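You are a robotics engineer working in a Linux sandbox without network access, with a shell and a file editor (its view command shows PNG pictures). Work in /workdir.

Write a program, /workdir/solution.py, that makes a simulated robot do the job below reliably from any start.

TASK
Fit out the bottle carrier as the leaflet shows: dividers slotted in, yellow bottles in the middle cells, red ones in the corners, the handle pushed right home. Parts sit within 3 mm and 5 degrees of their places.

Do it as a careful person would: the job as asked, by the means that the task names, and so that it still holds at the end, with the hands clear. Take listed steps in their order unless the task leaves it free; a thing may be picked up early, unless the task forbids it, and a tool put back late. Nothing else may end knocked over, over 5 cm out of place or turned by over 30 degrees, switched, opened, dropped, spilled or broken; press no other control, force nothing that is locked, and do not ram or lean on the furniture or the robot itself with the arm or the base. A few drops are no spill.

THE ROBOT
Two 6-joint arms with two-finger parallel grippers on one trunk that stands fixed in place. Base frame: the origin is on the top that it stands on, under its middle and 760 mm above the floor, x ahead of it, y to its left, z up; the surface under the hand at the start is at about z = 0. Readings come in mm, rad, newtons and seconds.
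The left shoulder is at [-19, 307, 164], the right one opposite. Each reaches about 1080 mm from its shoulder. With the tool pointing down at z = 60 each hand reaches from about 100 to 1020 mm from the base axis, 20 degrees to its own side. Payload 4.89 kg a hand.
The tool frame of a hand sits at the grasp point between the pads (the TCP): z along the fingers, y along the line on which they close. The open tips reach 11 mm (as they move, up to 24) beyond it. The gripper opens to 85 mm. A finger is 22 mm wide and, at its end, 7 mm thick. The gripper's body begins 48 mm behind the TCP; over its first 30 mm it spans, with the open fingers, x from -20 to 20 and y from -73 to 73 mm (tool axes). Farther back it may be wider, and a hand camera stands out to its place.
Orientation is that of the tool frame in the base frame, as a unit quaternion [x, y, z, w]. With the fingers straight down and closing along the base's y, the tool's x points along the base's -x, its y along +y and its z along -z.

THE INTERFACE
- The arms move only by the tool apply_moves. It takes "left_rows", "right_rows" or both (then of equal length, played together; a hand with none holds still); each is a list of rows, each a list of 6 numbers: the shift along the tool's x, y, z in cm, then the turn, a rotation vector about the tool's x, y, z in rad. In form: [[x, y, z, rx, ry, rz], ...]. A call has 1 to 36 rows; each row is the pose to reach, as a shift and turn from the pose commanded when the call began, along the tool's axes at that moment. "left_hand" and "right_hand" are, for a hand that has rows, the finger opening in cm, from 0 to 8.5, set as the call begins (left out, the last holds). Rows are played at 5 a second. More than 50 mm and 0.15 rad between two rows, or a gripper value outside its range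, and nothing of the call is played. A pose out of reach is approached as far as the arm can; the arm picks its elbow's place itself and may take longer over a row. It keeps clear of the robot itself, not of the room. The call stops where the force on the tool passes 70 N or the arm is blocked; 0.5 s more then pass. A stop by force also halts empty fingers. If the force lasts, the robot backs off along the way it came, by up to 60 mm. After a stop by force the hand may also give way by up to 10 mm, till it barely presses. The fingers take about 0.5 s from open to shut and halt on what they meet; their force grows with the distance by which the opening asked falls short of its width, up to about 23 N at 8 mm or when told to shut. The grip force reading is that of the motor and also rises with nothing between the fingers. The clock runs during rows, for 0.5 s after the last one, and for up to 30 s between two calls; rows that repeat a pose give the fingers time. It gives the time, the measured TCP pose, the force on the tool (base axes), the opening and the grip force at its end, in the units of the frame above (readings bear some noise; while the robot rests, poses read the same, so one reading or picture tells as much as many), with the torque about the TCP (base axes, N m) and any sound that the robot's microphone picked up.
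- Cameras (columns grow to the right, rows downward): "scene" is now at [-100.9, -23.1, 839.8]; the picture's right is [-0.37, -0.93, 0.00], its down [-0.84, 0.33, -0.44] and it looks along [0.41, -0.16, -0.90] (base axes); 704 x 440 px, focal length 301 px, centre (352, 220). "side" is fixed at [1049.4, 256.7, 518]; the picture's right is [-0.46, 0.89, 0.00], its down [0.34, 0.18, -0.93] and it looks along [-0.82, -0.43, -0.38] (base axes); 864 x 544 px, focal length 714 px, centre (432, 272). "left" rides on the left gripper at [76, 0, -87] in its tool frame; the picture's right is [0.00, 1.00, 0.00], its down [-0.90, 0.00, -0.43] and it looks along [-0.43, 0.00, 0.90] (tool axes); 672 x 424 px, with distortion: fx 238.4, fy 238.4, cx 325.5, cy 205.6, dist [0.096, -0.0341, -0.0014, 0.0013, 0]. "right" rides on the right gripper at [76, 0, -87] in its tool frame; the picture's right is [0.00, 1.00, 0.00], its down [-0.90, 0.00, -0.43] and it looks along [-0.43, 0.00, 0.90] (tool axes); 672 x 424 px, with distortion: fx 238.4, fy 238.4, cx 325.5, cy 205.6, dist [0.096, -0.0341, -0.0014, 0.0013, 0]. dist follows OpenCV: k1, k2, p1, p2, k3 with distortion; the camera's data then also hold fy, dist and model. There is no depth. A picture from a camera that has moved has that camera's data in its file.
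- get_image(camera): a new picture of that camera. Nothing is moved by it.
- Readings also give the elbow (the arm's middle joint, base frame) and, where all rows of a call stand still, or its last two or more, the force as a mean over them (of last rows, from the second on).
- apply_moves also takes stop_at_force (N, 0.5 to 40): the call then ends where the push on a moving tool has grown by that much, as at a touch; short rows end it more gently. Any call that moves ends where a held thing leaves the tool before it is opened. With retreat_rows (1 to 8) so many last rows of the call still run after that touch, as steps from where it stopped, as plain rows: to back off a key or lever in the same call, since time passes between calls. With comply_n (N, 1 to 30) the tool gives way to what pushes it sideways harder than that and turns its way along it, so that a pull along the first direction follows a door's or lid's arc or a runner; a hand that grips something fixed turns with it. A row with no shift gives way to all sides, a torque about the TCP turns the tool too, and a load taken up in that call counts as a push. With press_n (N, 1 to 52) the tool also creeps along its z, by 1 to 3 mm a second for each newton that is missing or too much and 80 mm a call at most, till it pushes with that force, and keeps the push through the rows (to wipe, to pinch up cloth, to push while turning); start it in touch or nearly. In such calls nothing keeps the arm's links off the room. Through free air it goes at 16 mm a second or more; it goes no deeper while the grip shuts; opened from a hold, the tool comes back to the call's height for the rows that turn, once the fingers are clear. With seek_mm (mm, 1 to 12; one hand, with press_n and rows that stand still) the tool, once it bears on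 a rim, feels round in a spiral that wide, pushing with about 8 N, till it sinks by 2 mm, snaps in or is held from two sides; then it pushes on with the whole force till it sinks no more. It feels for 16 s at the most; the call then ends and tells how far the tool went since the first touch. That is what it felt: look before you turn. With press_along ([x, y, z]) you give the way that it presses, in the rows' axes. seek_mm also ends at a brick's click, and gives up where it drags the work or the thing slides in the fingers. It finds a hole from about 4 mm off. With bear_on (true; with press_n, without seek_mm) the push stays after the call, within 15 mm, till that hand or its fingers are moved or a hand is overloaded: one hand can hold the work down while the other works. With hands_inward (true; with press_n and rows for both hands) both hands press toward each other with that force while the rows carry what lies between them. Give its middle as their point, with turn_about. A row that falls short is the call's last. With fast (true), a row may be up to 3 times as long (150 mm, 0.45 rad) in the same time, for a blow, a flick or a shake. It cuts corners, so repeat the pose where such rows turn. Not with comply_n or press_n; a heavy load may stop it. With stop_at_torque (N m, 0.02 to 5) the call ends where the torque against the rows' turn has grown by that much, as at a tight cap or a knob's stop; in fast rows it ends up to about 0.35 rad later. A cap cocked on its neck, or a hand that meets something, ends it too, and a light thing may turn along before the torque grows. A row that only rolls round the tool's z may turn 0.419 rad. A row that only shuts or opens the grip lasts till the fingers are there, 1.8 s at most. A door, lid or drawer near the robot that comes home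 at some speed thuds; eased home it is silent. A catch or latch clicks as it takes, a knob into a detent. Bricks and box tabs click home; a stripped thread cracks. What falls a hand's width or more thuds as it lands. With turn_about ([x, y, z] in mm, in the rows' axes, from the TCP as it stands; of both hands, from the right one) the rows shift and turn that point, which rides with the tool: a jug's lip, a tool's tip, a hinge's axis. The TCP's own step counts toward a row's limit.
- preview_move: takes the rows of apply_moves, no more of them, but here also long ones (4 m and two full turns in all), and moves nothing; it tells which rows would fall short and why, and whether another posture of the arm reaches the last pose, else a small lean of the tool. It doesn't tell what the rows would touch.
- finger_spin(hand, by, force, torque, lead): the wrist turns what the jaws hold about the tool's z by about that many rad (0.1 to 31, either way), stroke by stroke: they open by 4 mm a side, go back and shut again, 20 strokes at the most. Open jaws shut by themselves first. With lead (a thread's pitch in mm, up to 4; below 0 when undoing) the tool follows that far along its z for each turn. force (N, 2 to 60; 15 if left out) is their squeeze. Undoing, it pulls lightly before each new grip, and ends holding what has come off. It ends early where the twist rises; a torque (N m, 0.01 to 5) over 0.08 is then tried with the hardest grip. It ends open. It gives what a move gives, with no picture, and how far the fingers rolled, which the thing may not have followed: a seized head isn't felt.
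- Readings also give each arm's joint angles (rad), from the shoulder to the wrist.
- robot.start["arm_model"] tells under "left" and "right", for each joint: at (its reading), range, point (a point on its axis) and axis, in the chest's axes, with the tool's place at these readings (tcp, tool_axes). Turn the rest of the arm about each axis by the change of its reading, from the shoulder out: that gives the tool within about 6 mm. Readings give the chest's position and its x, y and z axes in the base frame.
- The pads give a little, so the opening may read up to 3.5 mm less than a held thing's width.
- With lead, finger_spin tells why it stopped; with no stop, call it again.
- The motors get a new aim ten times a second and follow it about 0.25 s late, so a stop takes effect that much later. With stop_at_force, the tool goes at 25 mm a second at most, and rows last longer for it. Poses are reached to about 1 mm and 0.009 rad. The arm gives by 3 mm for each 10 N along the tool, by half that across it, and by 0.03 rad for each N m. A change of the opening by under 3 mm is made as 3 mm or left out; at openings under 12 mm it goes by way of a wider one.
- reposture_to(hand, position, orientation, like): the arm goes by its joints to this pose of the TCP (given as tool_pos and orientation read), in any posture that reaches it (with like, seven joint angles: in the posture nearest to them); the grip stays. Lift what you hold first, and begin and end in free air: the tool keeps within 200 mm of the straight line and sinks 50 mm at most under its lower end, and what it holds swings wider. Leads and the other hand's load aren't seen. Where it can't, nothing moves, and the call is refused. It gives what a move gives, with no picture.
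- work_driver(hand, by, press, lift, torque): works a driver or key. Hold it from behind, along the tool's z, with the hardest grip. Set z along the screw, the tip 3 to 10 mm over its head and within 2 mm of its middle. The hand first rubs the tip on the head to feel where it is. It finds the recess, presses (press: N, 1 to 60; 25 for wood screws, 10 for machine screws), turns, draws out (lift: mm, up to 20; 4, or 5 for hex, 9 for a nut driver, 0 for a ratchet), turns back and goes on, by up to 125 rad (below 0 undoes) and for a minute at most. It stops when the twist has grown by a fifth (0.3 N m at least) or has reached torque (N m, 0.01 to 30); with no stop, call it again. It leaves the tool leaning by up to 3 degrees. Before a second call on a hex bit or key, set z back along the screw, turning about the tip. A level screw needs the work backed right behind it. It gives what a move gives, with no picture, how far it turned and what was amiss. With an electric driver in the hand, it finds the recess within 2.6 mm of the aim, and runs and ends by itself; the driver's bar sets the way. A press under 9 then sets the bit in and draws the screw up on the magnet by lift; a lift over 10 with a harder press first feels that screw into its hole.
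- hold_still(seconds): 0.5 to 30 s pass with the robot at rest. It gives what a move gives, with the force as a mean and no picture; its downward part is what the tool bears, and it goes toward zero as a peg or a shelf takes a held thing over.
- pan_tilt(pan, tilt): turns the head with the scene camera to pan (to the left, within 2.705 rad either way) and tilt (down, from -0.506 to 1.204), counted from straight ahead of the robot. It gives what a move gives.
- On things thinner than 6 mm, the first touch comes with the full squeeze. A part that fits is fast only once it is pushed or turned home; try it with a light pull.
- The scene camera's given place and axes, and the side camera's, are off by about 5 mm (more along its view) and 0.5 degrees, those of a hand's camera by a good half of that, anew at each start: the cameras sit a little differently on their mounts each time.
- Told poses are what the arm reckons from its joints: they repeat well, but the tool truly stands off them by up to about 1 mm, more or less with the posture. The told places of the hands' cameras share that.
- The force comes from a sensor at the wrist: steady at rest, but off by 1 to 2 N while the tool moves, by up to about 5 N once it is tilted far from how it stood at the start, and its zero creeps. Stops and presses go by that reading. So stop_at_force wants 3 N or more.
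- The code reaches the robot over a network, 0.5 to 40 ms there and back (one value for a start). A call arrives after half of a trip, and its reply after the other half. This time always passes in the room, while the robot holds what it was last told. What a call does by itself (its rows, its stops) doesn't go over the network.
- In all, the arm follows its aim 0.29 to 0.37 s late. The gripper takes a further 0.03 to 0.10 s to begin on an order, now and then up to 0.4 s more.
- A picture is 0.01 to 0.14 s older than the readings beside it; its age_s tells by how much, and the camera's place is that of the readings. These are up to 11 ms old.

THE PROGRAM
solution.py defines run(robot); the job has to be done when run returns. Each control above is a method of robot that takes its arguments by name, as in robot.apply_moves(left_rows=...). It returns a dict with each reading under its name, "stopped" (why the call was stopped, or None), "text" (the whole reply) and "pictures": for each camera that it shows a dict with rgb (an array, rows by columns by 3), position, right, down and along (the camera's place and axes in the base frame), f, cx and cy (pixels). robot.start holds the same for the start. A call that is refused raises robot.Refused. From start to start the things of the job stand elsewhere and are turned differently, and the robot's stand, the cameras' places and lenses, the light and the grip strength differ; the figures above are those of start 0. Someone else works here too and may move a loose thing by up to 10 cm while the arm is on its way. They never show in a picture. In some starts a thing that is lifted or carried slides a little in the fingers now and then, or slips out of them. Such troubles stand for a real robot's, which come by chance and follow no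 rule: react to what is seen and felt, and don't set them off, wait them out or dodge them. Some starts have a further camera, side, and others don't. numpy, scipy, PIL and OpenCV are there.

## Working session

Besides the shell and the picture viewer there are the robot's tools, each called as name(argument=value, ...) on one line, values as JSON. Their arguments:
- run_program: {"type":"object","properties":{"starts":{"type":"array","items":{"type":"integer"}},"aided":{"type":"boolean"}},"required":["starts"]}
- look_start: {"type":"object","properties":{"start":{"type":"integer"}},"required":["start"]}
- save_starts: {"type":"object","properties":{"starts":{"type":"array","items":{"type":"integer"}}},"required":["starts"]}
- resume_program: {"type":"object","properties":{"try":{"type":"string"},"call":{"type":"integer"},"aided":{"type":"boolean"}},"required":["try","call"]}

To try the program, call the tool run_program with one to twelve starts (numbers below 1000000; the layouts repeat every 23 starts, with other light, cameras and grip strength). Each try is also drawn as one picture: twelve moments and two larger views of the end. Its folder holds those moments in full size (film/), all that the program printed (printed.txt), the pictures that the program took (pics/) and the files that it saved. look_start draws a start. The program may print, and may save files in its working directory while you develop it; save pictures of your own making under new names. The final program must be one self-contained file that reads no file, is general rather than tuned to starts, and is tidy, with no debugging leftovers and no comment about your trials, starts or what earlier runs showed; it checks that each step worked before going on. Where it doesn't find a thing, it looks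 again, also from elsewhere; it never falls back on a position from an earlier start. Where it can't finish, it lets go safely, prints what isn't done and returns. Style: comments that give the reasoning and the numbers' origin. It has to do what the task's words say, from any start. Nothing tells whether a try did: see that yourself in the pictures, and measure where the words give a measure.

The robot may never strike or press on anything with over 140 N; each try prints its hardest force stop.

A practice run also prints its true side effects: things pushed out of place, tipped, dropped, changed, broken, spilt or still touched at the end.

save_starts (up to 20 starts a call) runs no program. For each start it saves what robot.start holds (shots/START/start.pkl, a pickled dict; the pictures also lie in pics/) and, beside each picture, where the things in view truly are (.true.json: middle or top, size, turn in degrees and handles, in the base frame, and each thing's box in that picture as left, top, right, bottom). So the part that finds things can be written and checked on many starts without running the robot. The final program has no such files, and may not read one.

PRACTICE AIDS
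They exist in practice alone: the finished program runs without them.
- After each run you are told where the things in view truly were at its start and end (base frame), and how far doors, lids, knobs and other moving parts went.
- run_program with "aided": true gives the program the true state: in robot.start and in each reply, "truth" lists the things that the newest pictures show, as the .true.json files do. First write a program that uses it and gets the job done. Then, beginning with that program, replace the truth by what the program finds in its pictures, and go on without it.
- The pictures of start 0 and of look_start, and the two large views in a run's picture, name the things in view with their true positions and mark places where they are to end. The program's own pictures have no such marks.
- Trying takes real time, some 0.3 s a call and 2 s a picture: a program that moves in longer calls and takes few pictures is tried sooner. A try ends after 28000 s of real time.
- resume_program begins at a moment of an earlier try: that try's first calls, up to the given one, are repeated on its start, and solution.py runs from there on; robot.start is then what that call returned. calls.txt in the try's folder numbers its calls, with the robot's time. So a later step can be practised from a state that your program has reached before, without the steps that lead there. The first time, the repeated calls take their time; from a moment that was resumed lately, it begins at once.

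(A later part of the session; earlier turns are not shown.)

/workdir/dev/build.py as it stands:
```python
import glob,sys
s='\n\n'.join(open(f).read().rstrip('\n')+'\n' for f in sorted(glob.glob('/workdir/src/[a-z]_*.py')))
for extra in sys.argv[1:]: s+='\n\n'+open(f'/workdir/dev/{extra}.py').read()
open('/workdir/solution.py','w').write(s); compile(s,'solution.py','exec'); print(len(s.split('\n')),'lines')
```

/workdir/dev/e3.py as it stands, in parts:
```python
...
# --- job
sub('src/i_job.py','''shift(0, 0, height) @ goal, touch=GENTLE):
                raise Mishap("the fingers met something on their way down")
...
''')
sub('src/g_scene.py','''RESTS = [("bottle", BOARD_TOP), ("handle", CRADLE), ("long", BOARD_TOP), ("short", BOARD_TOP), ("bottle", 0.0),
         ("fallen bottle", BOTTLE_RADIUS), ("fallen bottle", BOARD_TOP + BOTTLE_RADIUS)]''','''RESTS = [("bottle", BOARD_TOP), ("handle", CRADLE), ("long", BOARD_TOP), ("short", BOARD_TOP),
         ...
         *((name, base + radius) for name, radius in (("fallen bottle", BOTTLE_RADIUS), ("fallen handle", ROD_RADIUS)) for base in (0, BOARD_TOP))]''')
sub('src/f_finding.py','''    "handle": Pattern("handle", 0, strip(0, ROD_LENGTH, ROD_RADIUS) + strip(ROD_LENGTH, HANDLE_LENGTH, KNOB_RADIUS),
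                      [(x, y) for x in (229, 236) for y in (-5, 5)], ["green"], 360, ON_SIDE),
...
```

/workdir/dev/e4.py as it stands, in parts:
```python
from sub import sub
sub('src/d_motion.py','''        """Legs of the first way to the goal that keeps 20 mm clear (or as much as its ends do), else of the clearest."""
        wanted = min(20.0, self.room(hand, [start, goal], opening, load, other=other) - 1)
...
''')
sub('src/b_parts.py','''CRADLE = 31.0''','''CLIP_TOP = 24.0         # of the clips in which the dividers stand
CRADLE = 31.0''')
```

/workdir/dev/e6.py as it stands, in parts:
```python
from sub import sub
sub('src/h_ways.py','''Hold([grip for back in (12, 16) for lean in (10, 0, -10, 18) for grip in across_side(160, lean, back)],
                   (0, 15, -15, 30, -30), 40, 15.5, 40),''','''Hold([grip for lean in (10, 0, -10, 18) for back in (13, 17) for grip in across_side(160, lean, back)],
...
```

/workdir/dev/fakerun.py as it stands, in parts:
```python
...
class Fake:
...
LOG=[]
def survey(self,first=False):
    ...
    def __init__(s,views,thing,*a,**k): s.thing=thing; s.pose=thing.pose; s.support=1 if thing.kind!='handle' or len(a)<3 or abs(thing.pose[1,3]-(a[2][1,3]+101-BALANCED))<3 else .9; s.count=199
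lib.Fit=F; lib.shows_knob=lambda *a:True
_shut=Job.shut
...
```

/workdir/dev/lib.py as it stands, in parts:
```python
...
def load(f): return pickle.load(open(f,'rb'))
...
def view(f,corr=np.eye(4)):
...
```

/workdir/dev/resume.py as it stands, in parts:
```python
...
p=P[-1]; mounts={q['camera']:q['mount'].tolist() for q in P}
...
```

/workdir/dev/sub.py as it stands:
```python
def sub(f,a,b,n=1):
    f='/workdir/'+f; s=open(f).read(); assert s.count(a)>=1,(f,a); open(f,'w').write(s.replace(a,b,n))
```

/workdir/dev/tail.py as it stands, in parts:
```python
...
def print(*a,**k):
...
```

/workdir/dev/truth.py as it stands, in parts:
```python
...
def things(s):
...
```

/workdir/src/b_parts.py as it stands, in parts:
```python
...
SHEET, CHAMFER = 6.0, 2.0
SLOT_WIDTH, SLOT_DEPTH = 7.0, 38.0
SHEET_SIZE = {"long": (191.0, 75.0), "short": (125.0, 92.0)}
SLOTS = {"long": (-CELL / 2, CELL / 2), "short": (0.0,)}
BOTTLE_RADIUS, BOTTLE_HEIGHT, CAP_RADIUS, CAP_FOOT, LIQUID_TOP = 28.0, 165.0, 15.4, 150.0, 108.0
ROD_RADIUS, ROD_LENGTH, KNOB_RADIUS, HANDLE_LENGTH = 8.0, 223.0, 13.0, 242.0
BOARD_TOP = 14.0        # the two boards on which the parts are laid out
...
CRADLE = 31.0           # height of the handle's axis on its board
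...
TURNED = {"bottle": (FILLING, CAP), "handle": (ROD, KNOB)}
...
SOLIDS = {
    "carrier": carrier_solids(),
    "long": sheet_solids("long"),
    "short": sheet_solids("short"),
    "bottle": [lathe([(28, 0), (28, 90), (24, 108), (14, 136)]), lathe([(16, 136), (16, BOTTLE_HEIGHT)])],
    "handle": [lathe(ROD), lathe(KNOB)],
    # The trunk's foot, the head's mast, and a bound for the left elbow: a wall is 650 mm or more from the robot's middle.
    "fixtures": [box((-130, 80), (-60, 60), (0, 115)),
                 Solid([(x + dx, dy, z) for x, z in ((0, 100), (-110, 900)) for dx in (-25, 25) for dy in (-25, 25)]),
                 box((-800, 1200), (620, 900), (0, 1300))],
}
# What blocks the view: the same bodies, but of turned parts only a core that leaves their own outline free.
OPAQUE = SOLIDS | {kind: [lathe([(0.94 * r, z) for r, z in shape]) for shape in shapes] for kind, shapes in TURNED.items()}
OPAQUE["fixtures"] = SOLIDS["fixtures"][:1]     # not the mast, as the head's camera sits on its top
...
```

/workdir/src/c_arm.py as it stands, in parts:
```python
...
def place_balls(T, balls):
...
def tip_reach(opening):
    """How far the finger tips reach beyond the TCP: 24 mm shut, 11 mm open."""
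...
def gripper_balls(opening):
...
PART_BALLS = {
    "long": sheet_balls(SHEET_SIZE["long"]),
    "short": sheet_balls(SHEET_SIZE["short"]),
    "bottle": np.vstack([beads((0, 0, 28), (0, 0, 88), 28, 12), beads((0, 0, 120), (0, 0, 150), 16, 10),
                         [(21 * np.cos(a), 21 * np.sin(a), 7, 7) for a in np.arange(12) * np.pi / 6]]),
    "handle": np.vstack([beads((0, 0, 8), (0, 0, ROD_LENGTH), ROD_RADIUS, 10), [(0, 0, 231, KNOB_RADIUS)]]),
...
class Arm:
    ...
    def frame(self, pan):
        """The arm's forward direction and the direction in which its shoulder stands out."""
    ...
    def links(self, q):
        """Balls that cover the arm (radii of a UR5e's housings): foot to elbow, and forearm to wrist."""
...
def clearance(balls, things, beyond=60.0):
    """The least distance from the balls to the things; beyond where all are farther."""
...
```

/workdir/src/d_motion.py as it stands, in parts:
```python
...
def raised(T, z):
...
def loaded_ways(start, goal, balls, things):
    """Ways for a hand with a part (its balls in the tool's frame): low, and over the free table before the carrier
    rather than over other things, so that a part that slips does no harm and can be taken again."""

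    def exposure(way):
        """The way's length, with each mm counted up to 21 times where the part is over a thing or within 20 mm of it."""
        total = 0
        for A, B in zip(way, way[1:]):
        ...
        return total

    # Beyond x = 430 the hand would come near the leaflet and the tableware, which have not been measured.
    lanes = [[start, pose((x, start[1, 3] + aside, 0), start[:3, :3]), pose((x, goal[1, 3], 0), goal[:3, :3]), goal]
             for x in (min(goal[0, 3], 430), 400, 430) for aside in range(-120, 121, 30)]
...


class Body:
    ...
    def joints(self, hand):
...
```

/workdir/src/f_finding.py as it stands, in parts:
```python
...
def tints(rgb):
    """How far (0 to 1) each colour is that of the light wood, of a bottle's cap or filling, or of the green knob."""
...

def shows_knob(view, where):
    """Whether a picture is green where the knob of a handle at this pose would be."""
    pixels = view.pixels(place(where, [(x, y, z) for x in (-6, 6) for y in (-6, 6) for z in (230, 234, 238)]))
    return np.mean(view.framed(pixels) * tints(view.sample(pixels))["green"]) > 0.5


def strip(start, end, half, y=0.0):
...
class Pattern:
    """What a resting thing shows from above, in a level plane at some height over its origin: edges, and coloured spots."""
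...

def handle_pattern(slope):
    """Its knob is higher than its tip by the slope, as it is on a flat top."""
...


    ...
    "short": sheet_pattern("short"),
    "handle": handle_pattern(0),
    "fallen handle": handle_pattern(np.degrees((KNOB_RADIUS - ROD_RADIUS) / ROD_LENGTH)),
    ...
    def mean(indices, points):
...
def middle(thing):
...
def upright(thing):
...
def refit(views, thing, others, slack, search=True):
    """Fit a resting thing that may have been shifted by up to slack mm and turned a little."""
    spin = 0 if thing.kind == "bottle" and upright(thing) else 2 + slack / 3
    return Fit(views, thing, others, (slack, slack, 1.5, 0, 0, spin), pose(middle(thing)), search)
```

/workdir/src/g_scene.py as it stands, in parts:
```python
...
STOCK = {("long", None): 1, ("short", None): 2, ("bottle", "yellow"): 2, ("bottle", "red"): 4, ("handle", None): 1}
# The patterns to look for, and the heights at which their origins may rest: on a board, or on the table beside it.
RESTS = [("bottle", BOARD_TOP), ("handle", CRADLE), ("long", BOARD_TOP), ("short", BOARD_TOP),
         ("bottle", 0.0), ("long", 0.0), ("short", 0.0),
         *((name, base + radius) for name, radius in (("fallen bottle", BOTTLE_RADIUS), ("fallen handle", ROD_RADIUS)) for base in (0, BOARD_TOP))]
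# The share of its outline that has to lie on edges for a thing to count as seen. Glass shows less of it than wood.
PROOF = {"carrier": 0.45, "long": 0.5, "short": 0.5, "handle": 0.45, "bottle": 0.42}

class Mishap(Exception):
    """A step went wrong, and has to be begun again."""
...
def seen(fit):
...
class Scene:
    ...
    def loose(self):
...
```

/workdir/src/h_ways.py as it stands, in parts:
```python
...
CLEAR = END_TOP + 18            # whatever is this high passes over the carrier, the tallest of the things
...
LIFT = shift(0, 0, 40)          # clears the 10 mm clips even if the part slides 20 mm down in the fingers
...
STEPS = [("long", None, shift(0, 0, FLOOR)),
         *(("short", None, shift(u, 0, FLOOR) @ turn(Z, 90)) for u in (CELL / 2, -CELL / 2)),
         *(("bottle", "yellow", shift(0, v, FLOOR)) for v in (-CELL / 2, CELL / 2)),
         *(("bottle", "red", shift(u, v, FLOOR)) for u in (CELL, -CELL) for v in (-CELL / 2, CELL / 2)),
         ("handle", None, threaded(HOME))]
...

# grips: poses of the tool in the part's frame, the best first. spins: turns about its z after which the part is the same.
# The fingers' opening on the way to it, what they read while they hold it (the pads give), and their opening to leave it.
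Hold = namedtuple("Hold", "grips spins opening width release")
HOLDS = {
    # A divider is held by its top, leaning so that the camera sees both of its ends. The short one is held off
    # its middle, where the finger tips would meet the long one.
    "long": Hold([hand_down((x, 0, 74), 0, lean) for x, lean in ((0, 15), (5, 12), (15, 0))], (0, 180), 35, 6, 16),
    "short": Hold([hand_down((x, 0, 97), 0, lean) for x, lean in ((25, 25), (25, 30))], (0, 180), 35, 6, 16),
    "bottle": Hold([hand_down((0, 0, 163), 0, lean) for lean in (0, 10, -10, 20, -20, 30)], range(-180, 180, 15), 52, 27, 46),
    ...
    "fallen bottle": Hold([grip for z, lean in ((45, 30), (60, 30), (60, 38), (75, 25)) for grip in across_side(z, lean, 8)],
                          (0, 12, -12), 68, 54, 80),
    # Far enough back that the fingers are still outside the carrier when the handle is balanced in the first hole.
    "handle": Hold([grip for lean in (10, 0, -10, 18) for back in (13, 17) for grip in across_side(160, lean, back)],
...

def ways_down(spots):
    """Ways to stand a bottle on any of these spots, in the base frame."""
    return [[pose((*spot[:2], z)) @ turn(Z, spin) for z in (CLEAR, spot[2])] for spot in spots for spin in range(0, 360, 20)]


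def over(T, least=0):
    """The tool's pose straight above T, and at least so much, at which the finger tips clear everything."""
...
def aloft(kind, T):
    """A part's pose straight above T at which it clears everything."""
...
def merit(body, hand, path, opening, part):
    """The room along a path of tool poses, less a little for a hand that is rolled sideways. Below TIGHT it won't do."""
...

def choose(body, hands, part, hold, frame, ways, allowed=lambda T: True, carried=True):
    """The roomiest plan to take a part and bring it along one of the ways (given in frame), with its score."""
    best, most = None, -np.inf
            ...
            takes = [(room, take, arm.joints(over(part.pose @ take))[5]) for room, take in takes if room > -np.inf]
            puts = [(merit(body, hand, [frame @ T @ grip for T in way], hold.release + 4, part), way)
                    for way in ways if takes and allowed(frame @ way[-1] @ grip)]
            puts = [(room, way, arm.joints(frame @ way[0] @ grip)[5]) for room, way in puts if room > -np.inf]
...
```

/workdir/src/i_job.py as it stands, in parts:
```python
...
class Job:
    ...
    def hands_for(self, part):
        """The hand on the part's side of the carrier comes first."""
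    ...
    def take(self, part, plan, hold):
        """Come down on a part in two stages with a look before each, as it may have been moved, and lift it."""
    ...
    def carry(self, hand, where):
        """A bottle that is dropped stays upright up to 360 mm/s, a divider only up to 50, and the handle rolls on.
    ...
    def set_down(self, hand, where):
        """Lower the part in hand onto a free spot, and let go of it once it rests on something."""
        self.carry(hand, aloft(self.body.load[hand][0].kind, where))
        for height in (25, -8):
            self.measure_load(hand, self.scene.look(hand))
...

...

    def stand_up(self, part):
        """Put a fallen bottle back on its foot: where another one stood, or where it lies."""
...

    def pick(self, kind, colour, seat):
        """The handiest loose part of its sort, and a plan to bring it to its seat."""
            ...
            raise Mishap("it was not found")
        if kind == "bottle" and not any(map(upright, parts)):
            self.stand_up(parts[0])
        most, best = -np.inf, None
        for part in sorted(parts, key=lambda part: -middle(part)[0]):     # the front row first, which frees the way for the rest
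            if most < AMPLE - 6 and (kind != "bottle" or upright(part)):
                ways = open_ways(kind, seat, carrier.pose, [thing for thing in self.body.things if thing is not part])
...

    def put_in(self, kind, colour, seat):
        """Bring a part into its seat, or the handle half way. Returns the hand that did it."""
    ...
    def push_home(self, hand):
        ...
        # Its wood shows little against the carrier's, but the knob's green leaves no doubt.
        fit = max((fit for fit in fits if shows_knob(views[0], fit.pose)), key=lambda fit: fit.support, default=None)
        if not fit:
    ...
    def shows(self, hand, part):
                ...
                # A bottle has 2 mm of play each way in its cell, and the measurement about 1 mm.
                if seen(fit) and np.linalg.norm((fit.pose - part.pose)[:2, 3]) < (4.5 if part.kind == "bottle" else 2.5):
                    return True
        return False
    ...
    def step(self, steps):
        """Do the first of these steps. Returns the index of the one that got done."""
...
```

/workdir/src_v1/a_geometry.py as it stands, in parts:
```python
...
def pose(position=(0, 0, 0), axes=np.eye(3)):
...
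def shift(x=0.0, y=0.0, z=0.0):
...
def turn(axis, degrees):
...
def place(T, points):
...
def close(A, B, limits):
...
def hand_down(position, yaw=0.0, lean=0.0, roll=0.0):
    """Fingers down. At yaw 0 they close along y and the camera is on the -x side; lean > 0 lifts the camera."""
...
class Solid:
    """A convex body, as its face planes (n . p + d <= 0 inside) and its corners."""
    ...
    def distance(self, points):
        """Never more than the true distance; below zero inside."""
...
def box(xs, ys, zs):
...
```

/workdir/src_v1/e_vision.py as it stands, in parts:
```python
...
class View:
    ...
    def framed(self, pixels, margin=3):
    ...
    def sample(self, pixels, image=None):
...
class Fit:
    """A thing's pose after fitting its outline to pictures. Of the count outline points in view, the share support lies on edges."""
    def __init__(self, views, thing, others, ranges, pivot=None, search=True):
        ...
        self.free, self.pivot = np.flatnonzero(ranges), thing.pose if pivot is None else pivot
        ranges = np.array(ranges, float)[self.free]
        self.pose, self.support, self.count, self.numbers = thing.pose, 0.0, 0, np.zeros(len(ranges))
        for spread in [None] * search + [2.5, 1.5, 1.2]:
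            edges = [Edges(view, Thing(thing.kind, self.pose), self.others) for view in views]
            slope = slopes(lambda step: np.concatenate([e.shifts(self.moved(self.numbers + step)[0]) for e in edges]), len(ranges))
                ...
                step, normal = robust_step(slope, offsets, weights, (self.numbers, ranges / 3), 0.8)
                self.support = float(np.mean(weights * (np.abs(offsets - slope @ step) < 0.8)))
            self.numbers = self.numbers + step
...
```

```bash
cd /workdir; cp -r src src_v2; cd dev; cat > q.py <<'E'
from sub import sub
# --- keep-out
sub('src/b_parts.py','''    # The trunk's foot, the head's mast, and a bound for the left elbow: a wall is 650 mm or more from the robot's middle.
''','''    # The trunk's foot, the head's mast, and two bounds for what is not measured: the wall on the left, and the far side
    # of the table, where the leaflet leans back on its easel beside the tableware.
''')
sub('src/b_parts.py','''                 box((-800, 1200), (620, 900), (0, 1300))],''','''                 box((-800, 1200), (620, 900), (0, 1300)),
                 Solid([(x, y, z) for x, z in ((485, 70), (575, 280), (900, 280), (900, 70)) for y in (-900, 620)])],''')
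sub('src/d_motion.py','''    # Beyond x = 430 the hand would come near the leaflet and the tableware, which have not been measured.
''','''    # Beyond x = 430 the hand would come too near to the far side of the table.
''')
# --- bottle tolerance and colour
sub('src/e_vision.py','''                self.support = float(np.mean(weights * (np.abs(offsets - slope @ step) < 0.8)))''','''                self.support = float(np.mean(weights * (np.abs(offsets - slope @ step) < on_edge)))''')
sub('src/e_vision.py','''        ranges = np.array(ranges, float)[self.free]
''','''        ranges = np.array(ranges, float)[self.free]
        # In pixels. A bottle shows the edge of its glass against a light ground, and that of its filling against a dark one.
        on_edge = 1.2 if thing.kind == "bottle" else 0.8
''')
sub('src/g_scene.py','''# The share of its outline that has to lie on edges for a thing to count as seen. Glass shows less of it than wood.
PROOF = {"carrier": 0.45, "long": 0.5, "short": 0.5, "handle": 0.45, "bottle": 0.42}''','''# The share of its outline that has to lie on edges for a thing to count as seen. It is about 0.75 where the thing is,
# and 0.25 to 0.4 by chance.
PROOF = {"carrier": 0.45, "long": 0.5, "short": 0.5, "handle": 0.45, "bottle": 0.46}''')
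sub('src/f_finding.py','''def shows_knob(view, where):
    """Whether a picture is green where the knob of a handle at this pose would be."""
    pixels = view.pixels(place(where, [(x, y, z) for x in (-6, 6) for y in (-6, 6) for z in (230, 234, 238)]))
    return np.mean(view.framed(pixels) * tints(view.sample(pixels))["green"]) > 0.5
''','''def shows_colour(view, part, where):
    """Whether a picture has the colour of a bottle's cap or the handle's knob where it would be at this pose."""
    heights, colour, least = ((160, 164), part.colour, 0.85) if part.kind == "bottle" else ((230, 234, 238), "green", 0.5)
    pixels = view.pixels(place(where, [(x, y, z) for x in (-6, 6) for y in (-6, 6) for z in heights]))
    return np.mean(view.framed(pixels) * tints(view.sample(pixels))[colour]) > least
''')
sub('src/i_job.py','''if shows_knob(views[0], fit.pose))''','''if shows_colour(views[0], fit.thing, fit.pose))''')
sub('src/i_job.py','''                if seen(fit) and np.linalg.norm((fit.pose - part.pose)[:2, 3]) < (4.5 if part.kind == "bottle" else 2.5):
                    return True''','''                near = np.linalg.norm((fit.pose - part.pose)[:2, 3]) < (4.5 if part.kind == "bottle" else 2.5)
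                if near and seen(fit) and shows_colour(view, part, fit.pose):
                    return True''')
# --- lying dividers: finding
sub('src/f_finding.py','''def handle_pattern(slope):''','''def fallen_sheet_pattern(kind):
    """Only the slots tell its foot from its top, so they count three times."""
    length, height = SHEET_SIZE[kind]
    slot = (height - SLOT_DEPTH, height) if kind == "long" else (0, SLOT_DEPTH)
    slots = [[(x + s * SLOT_WIDTH / 2, z) for z in slot] for x in SLOTS[kind] for s in (-1, 1)]
    return Pattern(kind, SHEET / 2, strip(-length / 2, length / 2, height / 2, height / 2) + 3 * slots,
                   [(x * length, z * height) for x in (-0.42, -0.1, 0.1, 0.42) for z in (0.1, 0.5, 0.9)], ["wood"], 360, turn(X, -90))


def handle_pattern(slope):''')
sub('src/f_finding.py','''    "handle": handle_pattern(0),''','''    "fallen long": fallen_sheet_pattern("long"),
    "fallen short": fallen_sheet_pattern("short"),
    "handle": handle_pattern(0),''')
sub('src/f_finding.py','''    """Fit a resting thing that may have been shifted by up to slack mm and turned a little."""
    spin = 0 if thing.kind == "bottle" and upright(thing) else 2 + slack / 3
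    return Fit(views, thing, others, (slack, slack, 1.5, 0, 0, spin), pose(middle(thing)), search)''','''    """Fit a resting thing that may have been shifted by up to slack mm and turned a little.

    One that lies on its side may be propped on a clip or a board's edge, so its height and tilt are open, too."""
    vertical = np.arange(3) == np.argmax(np.abs(thing.pose[2, :3]))     # of its own axes
    lying = not vertical[2] if thing.kind in TURNED else vertical[1]
    ranges = np.r_[np.where(vertical, slack if lying else 1.5, slack), np.where(vertical, 2 + slack / 3, lying * slack)]
    ranges[5] *= thing.kind not in TURNED
    return Fit(views, thing, others, ranges, pose(middle(thing), thing.pose[:3, :3]), search)''')
sub('src/g_scene.py','''# The patterns to look for, and the heights at which their origins may rest: on a board, or on the table beside it.
RESTS = [("bottle", BOARD_TOP), ("handle", CRADLE), ("long", BOARD_TOP), ("short", BOARD_TOP),
         ("bottle", 0.0), ("long", 0.0), ("short", 0.0),
         *((name, base + radius) for name, radius in (("fallen bottle", BOTTLE_RADIUS), ("fallen handle", ROD_RADIUS)) for base in (0, BOARD_TOP))]''','''# The patterns to look for, and the heights at which their origins may rest: on a board, or on the table beside it.
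RESTS = [("bottle", BOARD_TOP), ("handle", CRADLE), ("long", BOARD_TOP), ("short", BOARD_TOP),
         ("bottle", 0.0), ("long", 0.0), ("short", 0.0),
         *(("fallen " + kind, base + half) for base in (0, BOARD_TOP)
           for kind, half in (("bottle", BOTTLE_RADIUS), ("handle", ROD_RADIUS), ("long", SHEET / 2), ("short", SHEET / 2)))]''')
# --- lying dividers: holds
sub('src/h_ways.py','''# grips: poses of the tool''','''def across_face(z, width, depth):
    """Grips on either face of a lying divider, on a width centred at z. One corner of each finger tip dips in by depth."""
    return [shift(0, 0, z) @ turn(X, side) @ hand_down((0, 0, SHEET / 2 - depth), 0, lean) @ shift(11, 0, -tip_reach(width))
            for lean in (45, 37, 30) for side in (90, -90)]


def by_corner(kind):
    length, height = SHEET_SIZE[kind]
    return [hand_down((length / 2 - 8, 0, height - 8), 0, lean) for lean in (45, 57, 33)]


# grips: poses of the tool''')
sub('src/h_ways.py','''    # Far enough back that the fingers are still outside''','''    # A fallen divider is taken by its edges, stood on its end, and from there by its faces onto its foot. The short one
    # is wider than the jaws open, but a finger's corner fits 3.5 mm deep into its slot; the arm gives by the rest.
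    "fallen long": Hold(across_face(37.5, 75, 5.5), (0, 180), 85, 75, 81),
    "fallen short": Hold(across_face(65, 54, 4), (0, 180), 62, 54, 75),
    **{"upended " + kind: Hold(by_corner(kind), (0, 180), 35, 6, 30) for kind in SHEET_SIZE},
    # Far enough back that the fingers are still outside''')
sub('src/h_ways.py','''def ways_down(spots):
    """Ways to stand a bottle on any of these spots, in the base frame."""
    return [[pose((*spot[:2], z)) @ turn(Z, spin) for z in (CLEAR, spot[2])] for spot in spots for spin in range(0, 360, 20)]
''','''def ways_down(spots, attitude=np.eye(4)):
    """Ways to stand a part on any of these spots, in the base frame."""
    ends = [pose(spot) @ turn(Z, spin) @ attitude for spot in spots for spin in range(0, 360, 20)]
    return [[LIFT @ end, end] for end in ends]
''')
sub('src/h_ways.py','''def choose(body, hands, part, hold, frame, ways, allowed=lambda T: True, carried=True):''','''def choose(body, hands, part, hold, frame, ways, carried=True):''')
sub('src/h_ways.py','''            puts = [(merit(body, hand, [frame @ T @ grip for T in way], hold.release + 4, part), way)
                    for way in ways if takes and allowed(frame @ way[-1] @ grip)]''','''            puts = [(merit(body, hand, [frame @ T @ grip for T in way], hold.release + 4, part), way) for way in ways if takes]''')
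s=open('/workdir/src/i_job.py').read()
a=s.index('    def stand_up(self, part):'); b=s.index('    def pick(self')
s=s[:a]+'''    def turn_over(self, part, hold, ways):
        """Take a part and set it down at the end of one of the ways, unless that would be against something."""
        others = [thing for thing in self.body.things if thing is not part]
        ways = [way for way in ways if clearance(place_balls(way[-1], PART_BALLS[part.kind]), others) > 15]
        _, plan = choose(self.body, self.hands_for(part), part, hold, np.eye(4), ways)
        if not plan:
            raise Mishap("there is no room to stand it up")
        self.take(part, plan, hold)
        self.set_down(plan.hand, plan.way[-1])

    def stand_up(self, part):
        """Put a fallen part back on its foot: before the carrier, or a bottle also where another one stood."""
        spots = list(place(raised(self.scene.carrier.pose, 0), [(0, 165, 0), (60, 165, 0), (-60, 165, 0)]))
        if part.kind == "bottle":
            return self.turn_over(part, HOLDS["fallen bottle"], ways_down(self.spots + spots))
        (length, height), upended = SHEET_SIZE[part.kind], HOLDS["upended " + part.kind]
        ways = [way for way in ways_down(spots, shift(height / 2, 0, length / 2) @ turn(Y, -90))
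                if any(merit(self.body, hand, [over(way[-1] @ grip), way[-1] @ grip], upended.opening, part) > 8
                       for hand in HANDS for grip in upended.grips)]
        self.turn_over(part, HOLDS["fallen " + part.kind], ways)
        self.turn_over(part, upended, ways_down(spots))

'''+s[b:]
open('/workdir/src/i_job.py','w').write(s)
sub('src/i_job.py','''        if kind == "bottle" and not any(map(upright, parts)):
            self.stand_up(parts[0])''','''        if kind != "handle" and not any(map(upright, parts)):
            self.stand_up(parts[0])''')
sub('src/i_job.py','''(kind != "bottle" or upright(part))''','''(kind == "handle" or upright(part))''')
sub('src/i_job.py','''        self.carry(hand, aloft(self.body.load[hand][0].kind, where))
        for height in (25, -8):''','''        self.carry(hand, LIFT @ where)
        for height in (25, -8):''')
sub('dev/fakerun.py','lib.shows_knob','lib.shows_colour')
E
python q.py; python fakerun.py 6 15 0 4 8 2>&1 | cut -c1-400
```

```text
6 t 426 calls 119 cpu 8 lL8/15 sL5/25 sL6/25 sL6/25 bR10/20 bR12/0 bR12/0 bR11/20 bR11/10 b-inf The red bottle: there is no room to stand it up. Looking again. | Stopped: resurvey. | Not done: red bottle, handle. | 
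15 t 581 calls 166 cpu 15 lL7/15 sL5/25 sL6/25 sL6/25 bR12/10 bR12/0 bR12/0 bR10/20 bR12/0 bR10/30 bL12/0 hL7/10 hL12/0 The carrier is fitted out. | 
0 t 558 calls 155 cpu 11 lL8/15 sL5/25 sL6/25 sL6/25 bR11/20 bR12/0 bR12/0 bR12/0 bR10/20 bR10/10 hL6/8 hL12/0 The carrier is fitted out. | 
4 t 561 calls 156 cpu 13 lL8/15 sL6/25 sL5/25 sL6/25 bR10/30 bR11/10 bR12/0 bR12/0 bR9/20 bR10/20 hL7/0 hL12/0 The carrier is fitted out. | 
8 t 552 calls 155 cpu 10 lL7/15 sL5/25 sL6/25 sL5/25 bR12/0 bR12/0 bR12/0 bR12/0 bR12/0 bR8/30 hL6/13 hL12/0 The carrier is fitted out. | 
```

```bash
cd /workdir/dev; cat > q.py <<'E'
from fakerun import *
f=Fake(6); job=Job(f); job.scene.survey(first=True); b=job.body
part=[t for t in b.things if t.kind=='bottle' and not upright(t)][0]; print(part.pose)
for t in list(b.things):
    if t.kind=='bottle' and t is not part: b.things.remove(t)
hold=HOLDS['fallen bottle']; K=SOLIDS['fixtures'][3]
real=Solid([(x,y,z) for x,z in ((465,0),(600,265),(657,0)) for y in (-655,-235)])
for g in hold.grips:
    for spin in hold.spins:
        T=part.pose@turn(Z,spin)@g; q=b.arms['right'].joints(T)
        if q is None: continue
        B=np.vstack([*b.arms['right'].links(q),place_balls(T,gripper_balls(68))]); d=K.distance(B[:,:3])-B[:,3]
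        print(g[:3,3].round(),spin,T[:3,2].round(2),'keep',d.min().round(),B[d.argmin()].round(),'real',(real.distance(B[:,:3])-B[:,3]).min().round())
E
python q.py
```

```text
[[   0.      0.95    0.31  410.51]
 [  -0.      0.31   -0.95 -286.54]
 [  -1.      0.      0.     28.  ]
 [   0.      0.      0.      1.  ]]
[-7.  0. 49.] 0 [-0.15  0.48 -0.87] keep -14.0 [ 494. -344.   76.    8.] real -2.0
[-7.  0. 49.] 12 [ 0.02  0.53 -0.85] keep -4.0 [ 482. -340.   74.    8.] real 10.0
[-7.  0. 49.] -12 [-0.33  0.42 -0.85] keep -28.0 [ 514. -348.   92.   10.] real -13.0
[-7.  0. 49.] 0 [-0.15  0.48 -0.87] keep -14.0 [ 494. -344.   76.    8.] real -2.0
[-7.  0. 49.] 12 [ 0.02  0.53 -0.85] keep -4.0 [ 482. -340.   74.    8.] real 10.0
[-7.  0. 49.] -12 [-0.33  0.42 -0.85] keep -28.0 [ 514. -348.   92.   10.] real -13.0
[-7.  0. 64.] 0 [-0.15  0.48 -0.87] keep -17.0 [ 501. -362.   83.    8.] real -6.0
[-7.  0. 64.] 12 [ 0.02  0.53 -0.85] keep -8.0 [ 487. -354.   74.    8.] real 6.0
[-7.  0. 64.] -12 [-0.33  0.42 -0.85] keep -32.0 [ 519. -363.   92.   10.] real -17.0
[-7.  0. 64.] 0 [-0.15  0.48 -0.87] keep -17.0 [ 501. -362.   83.    8.] real -6.0
[-7.  0. 64.] 12 [ 0.02  0.53 -0.85] keep -8.0 [ 487. -354.   74.    8.] real 6.0
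[-7.  0. 64.] -12 [-0.33  0.42 -0.85] keep -32.0 [ 519. -363.   92.   10.] real -17.0
[-6.  0. 65.] 0 [-0.19  0.59 -0.79] keep -21.0 [ 505. -374.   83.    8.] real -9.0
[-6.  0. 65.] 12 [-0.03  0.64 -0.77] keep -10.0 [ 490. -363.   76.    8.] real 2.0
[-6.  0. 65.] -12 [-0.35  0.53 -0.77] keep -28.0 [ 513. -377.   88.   10.] real -22.0
[-6.  0. 65.] 0 [-0.19  0.59 -0.79] keep -21.0 [ 505. -374.   83.    8.] real -9.0
[-6.  0. 65.] 12 [-0.03  0.64 -0.77] keep -10.0 [ 490. -363.   76.    8.] real 2.0
[-6.  0. 65.] -12 [-0.35  0.53 -0.77] keep -28.0 [ 513. -377.   88.   10.] real -22.0
[-7.  0. 78.] 0 [-0.13  0.4  -0.91] keep -19.0 [ 504. -372.   86.    8.] real -9.0
[-7.  0. 78.] 12 [ 0.05  0.46 -0.89] keep -10.0 [ 490. -366.   76.    8.] real 3.0
[-7.  0. 78.] -12 [-0.31  0.34 -0.89] keep -34.0 [ 522. -370.   96.   10.] real -20.0
[-7.  0. 78.] 0 [-0.13  0.4  -0.91] keep -19.0 [ 504. -372.   86.    8.] real -9.0
[-7.  0. 78.] 12 [ 0.05  0.46 -0.89] keep -10.0 [ 490. -366.   76.    8.] real 3.0
[-7.  0. 78.] -12 [-0.31  0.34 -0.89] keep -34.0 [ 522. -370.   96.   10.] real -20.0
```

```bash
cd /workdir/dev; cat > q.py <<'E'
from sub import sub
sub('src/b_parts.py','((485, 70), (575, 280), (900, 280), (900, 70))','((490, 70), (585, 280), (900, 280), (900, 70))')
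sub('src/h_ways.py','(0, 12, -12), 68, 54, 80)','(0, 12, -12, 22, -22), 68, 54, 80)')
E
python q.py; python fakerun.py 6 15 2>&1 | cut -c1-400
cat > t_fall.py <<'E'
from fakerun import *
rng=np.random.default_rng(int(sys.argv[1]))
for k in range(int(sys.argv[2])):
    n=int(rng.choice([0,8,12,3])); f=Fake(n); job=Job(f); job.scene.survey(first=True); b=job.body; C=job.scene.carrier.pose
    kind=['long','short'][int(rng.random()<.65)]
    if kind=='short':
        t=[t for t in b.things if t.kind=='long'][0]; t.pose=C@STEPS[0][2]; job.scene.seats[t]=STEPS[0][2]
        t=[t for t in b.things if t.kind=='short'][0]; t.pose=C@STEPS[1][2]; job.scene.seats[t]=STEPS[1][2]
    part=[t for t in job.scene.loose() if t.kind==kind][0]
    while True:
        x,y=rng.uniform(300,450),C[1,3]+rng.uniform(-60,300); yaw=(0 if kind=='short' else 90)+rng.normal()*20+180*rng.integers(2)
        part.pose=pose((x,y,3+14*(y>C[1,3]+150)))@turn(Z,yaw)@turn(X,-90)@shift(0,0,-SHEET_SIZE[kind][1]/2)
        if clearance(place_balls(part.pose,PART_BALLS[kind]),[t for t in b.things if t is not part])>5: break
    LOG.clear(); t=time.time(); t0=f.t
    try: job.put_in(kind,None,STEPS[0 if kind=='long' else 2][2]); r='ok'
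    except (Mishap,Stuck) as e: r=str(e)
    print(n,kind,round(x),round(y-C[1,3]),round(yaw),*LOG,r,'cpu',round(time.time()-t),'t',round(f.t-t0),flush=True)
E
python t_fall.py 1 12 > /tmp/a.txt & python t_fall.py 2 12; wait; cat /tmp/a.txt
```

```text
6 t 597 calls 166 cpu 13 lL8/15 sL5/25 sL6/25 sL6/25 bR10/20 bR12/0 bR12/0 bR11/20 bR11/10 bR0/37 bR12/0 hL6/8 hL12/0 The carrier is fitted out. | 
15 t 581 calls 166 cpu 13 lL7/15 sL5/25 sL6/25 sL6/25 bR12/10 bR12/0 bR12/0 bR10/20 bR12/0 bR10/30 bL12/0 hL7/10 hL12/0 The carrier is fitted out. | 
3 short 422 -27 36 s-inf there is no room to stand it up cpu 2 t 0
3 short 384 -6 173 sR2/30 sR11/33 sL5/25 ok cpu 2 t 147
12 short 395 288 -12 sR1/30 sR11/33 sL5/25 ok cpu 3 t 160
8 short 348 273 221 sL4/45 sR8/33 sR5/25 ok cpu 3 t 148
12 short 402 246 4 sL2/30 sR11/33 sR5/25 ok cpu 3 t 149
8 short 389 250 -8 sL2/30 sL11/33 sL5/25 ok cpu 2 t 143
3 short 424 119 169 s-inf there is no room to stand it up cpu 1 t 0
8 short 368 263 204 sL4/45 sL11/45 sL5/25 ok cpu 3 t 123
8 long 389 216 84 lL3/30 lL12/45 lL8/15 ok cpu 3 t 124
8 short 327 157 -37 sL5/45 sL11/45 sL5/25 ok cpu 2 t 118
0 long 393 121 300 lL3/37 lL11/45 lL8/15 ok cpu 2 t 123
3 short 393 122 155 sL3/30 sR11/33 sL5/25 ok cpu 3 t 147
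8 long 447 286 52 l-inf there is no room to stand it up cpu 0 t 0
8 short 324 289 178 sL4/45 sR8/33 sR5/25 ok cpu 3 t 148
8 short 417 161 13 sL3/37 sR11/33 sR5/25 ok cpu 4 t 132
8 short 369 -38 2 sL2/30 sL11/33 sL5/25 ok cpu 3 t 123
3 short 339 242 178 sL3/37 sL8/33 sL5/25 ok cpu 3 t 139
12 long 418 9 105 lL4/37 lL12/45 lL8/15 ok cpu 3 t 122
0 short 428 250 0 s-inf there is no room to stand it up cpu 13 t 0
8 short 301 172 -20 sL5/45 sL11/45 sL5/25 ok cpu 3 t 136
3 short 363 152 5 sL3/37 sR11/33 sL5/25 ok cpu 3 t 135
12 long 424 259 81 l-inf there is no room to stand it up cpu 0 t 0
0 long 404 4 275 lL4/45 lL11/45 lL8/15 ok cpu 3 t 124
0 short 409 175 -13 sL4/45 sL11/33 sL5/25 ok cpu 4 t 151
```

```bash
cd /workdir/dev; cat > q.py <<'E'
from sub import sub
s=open('/workdir/src/b_parts.py').read()
a=s.index("    # The trunk's foot, the head's mast"); b=s.index('}\n# What blocks')
s=s[:a]+'''    # The trunk's foot and the head's mast. Then bounds for what is not measured: the wall on the left, and at the
    # table's far side the leaflet, which leans back on its easel, and the tableware.
    "fixtures": [box((-130, 80), (-60, 60), (0, 115)),
                 Solid([(x + dx, dy, z) for x, z in ((0, 100), (-110, 900)) for dx in (-25, 25) for dy in (-25, 25)]),
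                 box((-800, 1200), (620, 900), (0, 1300)),
                 Solid([(x, y, z) for x, z in ((490, 70), (585, 270), (700, 270), (700, 70)) for y in (-900, -150)]),
                 box((525, 700), (45, 620), (0, 95)), box((555, 700), (170, 620), (0, 215))],
'''+s[b:]
open('/workdir/src/b_parts.py','w').write(s)
E
python q.py; python t_fall.py 1 12 > /tmp/a.txt & python t_fall.py 2 12; wait; cat /tmp/a.txt
```

```text
3 short 422 -27 36 s-inf there is no room to stand it up cpu 11 t 0
3 short 384 -6 173 sR2/30 sL10/45 sL5/25 ok cpu 3 t 128
12 short 395 288 -12 sL4/30 sL10/45 sL5/25 ok cpu 3 t 142
8 short 348 273 221 sL4/37 sR11/45 sL5/25 ok cpu 4 t 152
12 short 402 246 4 sL3/30 sR11/45 sL5/25 ok cpu 3 t 143
8 short 389 250 -8 sL4/30 sL11/45 sL5/25 ok cpu 3 t 140
3 short 424 119 169 sL4/45 sR8/33 sL5/25 ok cpu 3 t 148
8 short 368 263 204 sL5/45 sR11/45 sL5/25 ok cpu 4 t 160
8 long 389 216 84 lL3/30 lL12/45 lL8/15 ok cpu 3 t 124
8 short 327 157 -37 sL5/45 sL11/45 sL5/25 ok cpu 2 t 118
0 long 393 121 300 lL5/45 lL8/33 lL8/15 ok cpu 3 t 130
3 short 393 122 155 sL4/45 sR8/33 sL5/25 ok cpu 3 t 147
8 long 381 40 94 lL4/45 lL12/45 lL8/15 ok cpu 4 t 124
3 short 317 164 -8 sL5/45 sL11/45 sL5/25 ok cpu 3 t 118
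12 long 396 247 76 lL4/37 lL12/45 lL8/15 ok cpu 3 t 132
3 long 376 124 91 lL5/45 lL12/45 lL7/15 ok cpu 3 t 117
0 long 402 223 74 lL5/45 lL11/45 lR8/15 ok cpu 3 t 124
12 short 312 248 198 sL5/45 sR11/33 sR5/25 ok cpu 5 t 143
3 short 408 241 4 sL4/45 sL12/45 sL5/25 ok cpu 3 t 137
0 short 421 287 5 sL4/45 sL12/45 sL5/25 ok cpu 3 t 139
8 long 438 238 268 lL5/45 lR10/45 lR8/15 ok cpu 3 t 131
0 short 415 16 156 s-inf there is no room to stand it up cpu 1 t 0
8 long 404 4 275 lL5/45 lL11/45 lL8/15 ok cpu 3 t 116
0 short 409 175 -13 sL4/45 sL11/45 sL5/25 ok cpu 3 t 136
```

```bash
cd /workdir/dev; cat > q.py <<'E'
from fakerun import *
for n,x,dy,yaw in ((3,422,-27,36),(0,415,16,156)):
    f=Fake(n); job=Job(f); job.scene.survey(first=True); b=job.body; C=job.scene.carrier.pose
    t=[t for t in b.things if t.kind=='long'][0]; t.pose=C@STEPS[0][2]; job.scene.seats[t]=STEPS[0][2]
    t=[t for t in b.things if t.kind=='short'][0]; t.pose=C@STEPS[1][2]; job.scene.seats[t]=STEPS[1][2]
    part=[t for t in job.scene.loose() if t.kind=='short'][0]
    part.pose=pose((x,C[1,3]+dy,3))@turn(Z,yaw)@turn(X,-90)@shift(0,0,-46)
    h=HOLDS['fallen short']
    for hand in HANDS:
      for g in h.grips:
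        for spin in h.spins:
            T=part.pose@turn(Z,spin)@g
            if T[2,2]>0: continue
            q=b.arms[hand].joints(T,1); q2=b.arms[hand].joints(over(T),1)
            B=None if q is None else np.vstack([*b.arms[hand].links(q),place_balls(T,gripper_balls(62))])
            print(hand,T[:3,2],round(merit(b,hand,[over(T),T],62,part),1),q,q2 is not None,B is not None and [(t.kind,round(clearance(B,[t]))) for t in b.things if t is not part and clearance(B,[t])<10])
E
python q.py
```

```text
left [-0.57 -0.42 -0.71] -inf [0.53 0.68 1.62 1.92 0.87 1.02] True [('fixtures', -17)]
left [ 0.57  0.42 -0.71] -inf [ 1.07  0.74  1.58  2.21  2.35 -1.4 ] True [('carrier', -35)]
left [-0.49 -0.35 -0.8 ] -inf [0.57 0.64 1.65 2.03 0.98 1.12] True [('fixtures', -4)]
left [ 0.49  0.35 -0.8 ] -inf [ 1.02  0.7   1.61  2.25  2.21 -1.47] True [('carrier', -7)]
left [-0.4  -0.29 -0.87] 4.3 [0.61 0.62 1.66 2.1  1.08 1.19] True [('fixtures', 4)]
left [ 0.4   0.29 -0.87] 5.3 [ 0.98  0.67  1.63  2.28  2.09 -1.52] True []
right [-0.57 -0.42 -0.71] -inf [ 0.46  0.61  1.64  1.48  1.69 -0.12] True [('fixtures', -20)]
right [ 0.57  0.42 -0.71] -inf [0.23 0.61 2.72 4.07 1.3  2.86] True [('bottle', -49), ('bottle', -54), ('carrier', -28)]
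right [-0.49 -0.35 -0.8 ] -inf [ 0.45  0.52  1.76  1.64  1.68 -0.14] True [('fixtures', -4)]
right [ 0.49  0.35 -0.8 ] -inf [0.27 0.42 2.67 3.7  1.36 2.85] True [('bottle', 5), ('bottle', -53), ('bottle', -29), ('carrier', -37)]
right [-0.4  -0.29 -0.87] 4.3 [ 0.45  0.45  1.86  1.79  1.66 -0.16] True [('fixtures', 4)]
right [ 0.4   0.29 -0.87] -inf [0.31 0.31 2.6  3.42 1.41 2.86] True [('bottle', -12), ('bottle', -31), ('bottle', -5), ('carrier', -43)]
left [ 0.65 -0.29 -0.71] -inf [ 0.92  0.68  2.09  3.49  1.92 -2.77] True [('carrier', -44)]
left [-0.65  0.29 -0.71] -inf [0.71 0.96 0.99 1.18 1.37 0.21] True [('fixtures', -61)]
left [ 0.55 -0.24 -0.8 ] -inf [ 0.89  0.61  2.06  3.26  1.85 -2.75] True [('carrier', -43)]
left [-0.55  0.24 -0.8 ] -inf [0.72 0.86 1.15 1.38 1.39 0.24] True [('fixtures', -28)]
left [ 0.46 -0.2  -0.87] -inf [ 0.87  0.57  2.01  3.06  1.79 -2.74] True [('carrier', -42)]
left [-0.46  0.2  -0.87] -inf [0.73 0.78 1.28 1.55 1.42 0.27] True [('fixtures', -9)]
right [ 0.65 -0.29 -0.71] -inf [ 0.78  0.49  2.39  3.22  2.29 -2.07] True [('carrier', -27)]
right [-0.65  0.29 -0.71] -inf [0.18 0.48 1.9  1.69 1.16 0.45] True [('fixtures', -61)]
right [ 0.55 -0.24 -0.8 ] -inf [ 0.72  0.4   2.39  3.09  2.15 -2.1 ] True [('bottle', 8), ('carrier', -16)]
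right [-0.55  0.24 -0.8 ] -inf [0.21 0.41 1.98 1.84 1.21 0.53] True [('fixtures', -28)]
right [ 0.46 -0.2  -0.87] -inf [ 0.66  0.34  2.37  2.98  2.03 -2.13] True [('bottle', -8), ('carrier', -12)]
right [-0.46  0.2  -0.87] -inf [0.24 0.35 2.04 1.96 1.26 0.59] True [('fixtures', -9)]
```

```bash
cd /workdir/dev; cat > x_go.py <<'E'
def trial(job):
    job.scene.survey()
    left=[s for s in STEPS if not any(close(s[2],q,(5,190)) and p.kind==s[0] for p,q in job.scene.seats.items())]
    print('step done',job.step(left))
E
python resume.py 022_start6 29 x_go
```

```text
1858 lines
try 022_start6 call 94
```

resume_program(try="022_start6", call=94, aided=true)

```text
start 6: the program ran to its end; ended at 456 s after 76 calls; force stops 0; side effects: none; picture: runs/026_start6/film.png
truly, at the start (base frame, mm): long divider middle [376.0, 159.0, 52.0], turned -92.0 degrees; short divider middle [253.0, 173.0, 60.0], turned -2.0 degrees; short divider middle [250.0, 83.0, 60.0], turned -2.0 degrees; carrier handle middle [149.0, 164.0, 31.0], turned 178.0 degrees; small red bottle middle [318.0, -409.0, 97.0], turned -107.0 degrees; small yellow bottle middle [304.0, -496.0, 97.0], turned -94.0 degrees; small red bottle middle [436.0, -365.0, 28.0], turned -162.0 degrees; small red bottle middle [223.0, -498.0, 97.0], turned -107.0 degrees; small yellow bottle middle [224.0, -321.0, 97.0], turned -90.0 degrees; small red bottle middle [224.0, -409.0, 97.0], turned -73.0 degrees; bottle carrier middle [225.0, -117.0, 110.0], turned -90.0 degrees; bottle board middle [270.0, -409.0, 7.0], turned -90.0 degrees; divider board middle [271.0, 162.0, 19.0], turned -92.0 degrees; glass middle [606.0, 121.0, 45.0], turned 166.0 degrees; water carafe middle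 [610.0, 228.0, 105.0], turned 180.0 degrees; bottle carrier leaflet middle [561.0, -445.0, 133.0], turned -89.0 degrees
truly, at the end (base frame, mm): long divider middle [225.0, -117.0, 46.0], turned -90.0 degrees; short divider middle [410.0, -140.0, 3.0], turned -14.0 degrees; short divider middle [225.0, -150.0, 54.0], turned 0.0 degrees; carrier handle middle [149.0, 164.0, 31.0], turned 178.0 degrees; small red bottle middle [318.0, -409.0, 97.0], turned -107.0 degrees; small yellow bottle middle [304.0, -496.0, 97.0], turned -94.0 degrees; small red bottle middle [436.0, -365.0, 28.0], turned -162.0 degrees; small red bottle middle [223.0, -498.0, 97.0], turned -107.0 degrees; small yellow bottle middle [224.0, -321.0, 97.0], turned -90.0 degrees; small red bottle middle [224.0, -409.0, 97.0], turned -73.0 degrees; divider board middle [271.0, 162.0, 19.0], turned -92.0 degrees; water carafe middle [610.0, 228.0, 105.0], turned 180.0 degrees; glass middle [606.0, 121.0, 45.0], turned 166.0 degrees; orange middle [520.0, 413.0, 38.0], turned -177.0 degrees; fruit bowl middle [555.0, 403.0, 36.0], turned -180.0 degrees; bottle carrier middle [225.0, -117.0, 110.0], turned -90.0 degrees
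The short divider: there is no room to stand it up. Looking again.
The short divider: there is no room to stand it up. Looking again.
The short divider: there is no room to stand it up. Looking again.
The short divider: there is no room to stand it up. Looking again.
The short divider: there is no room to stand it up. Looking again.
Traceback (most recent call last):
  File "solution.py", line 1837, in run
    try: _run(_Logged(robot))
         ~~~~^^^^^^^^^^^^^^^^
  File "solution.py", line 1851, in _run
    trial(job)
    ~~~~~^^^^^
  File "solution.py", line 1857, in trial
    print('step done',job.step(left))
                      ~~~~~~~~^^^^^^
  File "solution.py", line 1829, in _step
    a=steps[0]; _log('=== STEP',a[:2],_r(a[2][:3,3])); return _step0(self,steps)
                                                              ~~~~~~^^^^^^^^^^^^
  File "solution.py", line 1753, in step
    raise Stuck(f"the {name(kind, colour)} could not be put in")
<run_path>.Stuck: the short divider could not be put in
```

```bash
cd /workdir/dev; grep -n "discover\|CHOSE\|KNOWN short" ../runs/026_start6/log.txt | head -24 | cut -c1-150; cat > q.py <<'E'
from fakerun import *
for n,x,dy,yaw in ((6,410,-23,166),):
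    f=Fake(n); job=Job(f); job.scene.survey(first=True); b=job.body; C=job.scene.carrier.pose
    t=[t for t in b.things if t.kind=='long'][0]; t.pose=C@STEPS[0][2]; job.scene.seats[t]=STEPS[0][2]
    t=[t for t in b.things if t.kind=='short'][0]; t.pose=C@STEPS[1][2]; job.scene.seats[t]=STEPS[1][2]
    part=[t for t in job.scene.loose() if t.kind=='short'][0]
    part.pose=pose((x,C[1,3]+dy,3))@turn(Z,yaw)@turn(X,-90)@shift(0,0,-46)
    h=HOLDS['fallen short']
    for hand in HANDS:
      for g in h.grips:
        for spin in h.spins:
            T=part.pose@turn(Z,spin)@g
            if T[2,2]>0: continue
            q=b.arms[hand].joints(T,1); q2=b.arms[hand].joints(over(T),1)
            B=None if q is None else np.vstack([*b.arms[hand].links(q),place_balls(T,gripper_balls(62))])
            print(hand,T[:3,2],round(merit(b,hand,[over(T),T],62,part),1),q,q2 is not None,B is not None and [(t.kind,round(clearance(B,[t]))) for t in b.things if t is not part and clearance(B,[t])<10])
E
python q.py
```

```text
13:      discover bottle 5 (np.float64(0.81), 556, [223.9, -320.5, 96.7])
14:      discover bottle 5 (np.float64(0.78), 534, [221.7, -497.7, 96.2])
15:      discover bottle 5 (np.float64(0.78), 521, [222.7, -408.5, 96.4])
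16:      discover bottle 5 (np.float64(0.71), 482, [302.9, -496.8, 96.0])
17:      discover bottle 5 (np.float64(0.71), 496, [317.0, -410.0, 96.3])
18:      discover bottle 5 None
19:      discover handle 5 (np.float64(0.82), 488, [149.9, 163.7, 32.0])
20:      discover short 5 None
21:      discover bottle 5 None
22:      discover short 5 None
23:      discover fallen bottle 5 (np.float64(0.68), 567, [435.1, -365.8, 31.0])
24:      discover fallen short 5 (np.float64(0.74), 863, [409.7, -141.4, 5.4])
27:   KNOWN short None [224.8, -150.1, 54.6] seated
35:   KNOWN short None [409.7, -141.4, 5.4] 
37:CHOSE short [410.0, -141.0, 5.0] -inf None cpu 14
53:      discover bottle 5 (np.float64(0.81), 556, [223.7, -320.4, 96.5])
54:      discover bottle 5 (np.float64(0.78), 532, [221.6, -497.8, 96.0])
55:      discover bottle 5 (np.float64(0.8), 521, [222.6, -408.5, 96.3])
56:      discover bottle 5 (np.float64(0.7), 479, [302.8, -496.6, 95.9])
57:      discover bottle 5 (np.float64(0.73), 499, [316.8, -409.9, 96.3])
58:      discover bottle 5 None
59:      discover handle 5 (np.float64(0.82), 490, [149.9, 163.8, 32.1])
60:      discover short 5 None
61:      discover bottle 5 None
left [ 0.69 -0.17 -0.71] -inf [ 1.02  0.72  1.93  3.27  2.09 -2.54] True [('short', -8), ('carrier', -47)]
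left [-0.69  0.17 -0.71] -inf [0.71 0.99 0.94 1.2  1.25 0.34] True [('fixtures', -68)]
left [ 0.58 -0.15 -0.8 ] -inf [ 0.98  0.67  1.9   3.08  1.99 -2.51] True [('short', 0), ('carrier', -34)]
left [-0.58  0.15 -0.8 ] -inf [0.73 0.9  1.09 1.39 1.29 0.4 ] True [('fixtures', -34)]
left [ 0.49 -0.12 -0.87] -inf [ 0.95  0.63  1.86  2.91  1.9  -2.51] True [('short', 8), ('carrier', -23)]
left [-0.49  0.12 -0.87] -inf [0.74 0.82 1.21 1.56 1.33 0.44] True [('fixtures', -11)]
right [ 0.69 -0.17 -0.71] -inf [ 0.66  0.52  2.55  3.62  2.16 -2.41] True [('short', -8), ('bottle', -13), ('carrier', -45)]
right [-0.69  0.17 -0.71] -inf [0.16 0.48 1.88 1.62 1.29 0.29] True [('fixtures', -68)]
right [ 0.58 -0.15 -0.8 ] -inf [ 0.59  0.39  2.54  3.4   2.03 -2.42] True [('short', 0), ('bottle', -10), ('carrier', -44)]
right [-0.58  0.15 -0.8 ] -inf [0.18 0.4  1.97 1.77 1.32 0.35] True [('fixtures', -34)]
right [ 0.49 -0.12 -0.87] -inf [ 0.54  0.31  2.52  3.21  1.93 -2.43] True [('short', 8), ('bottle', 2), ('carrier', -38)]
right [-0.49  0.12 -0.87] -inf [0.2  0.34 2.04 1.9  1.35 0.39] True [('fixtures', -11)]
```

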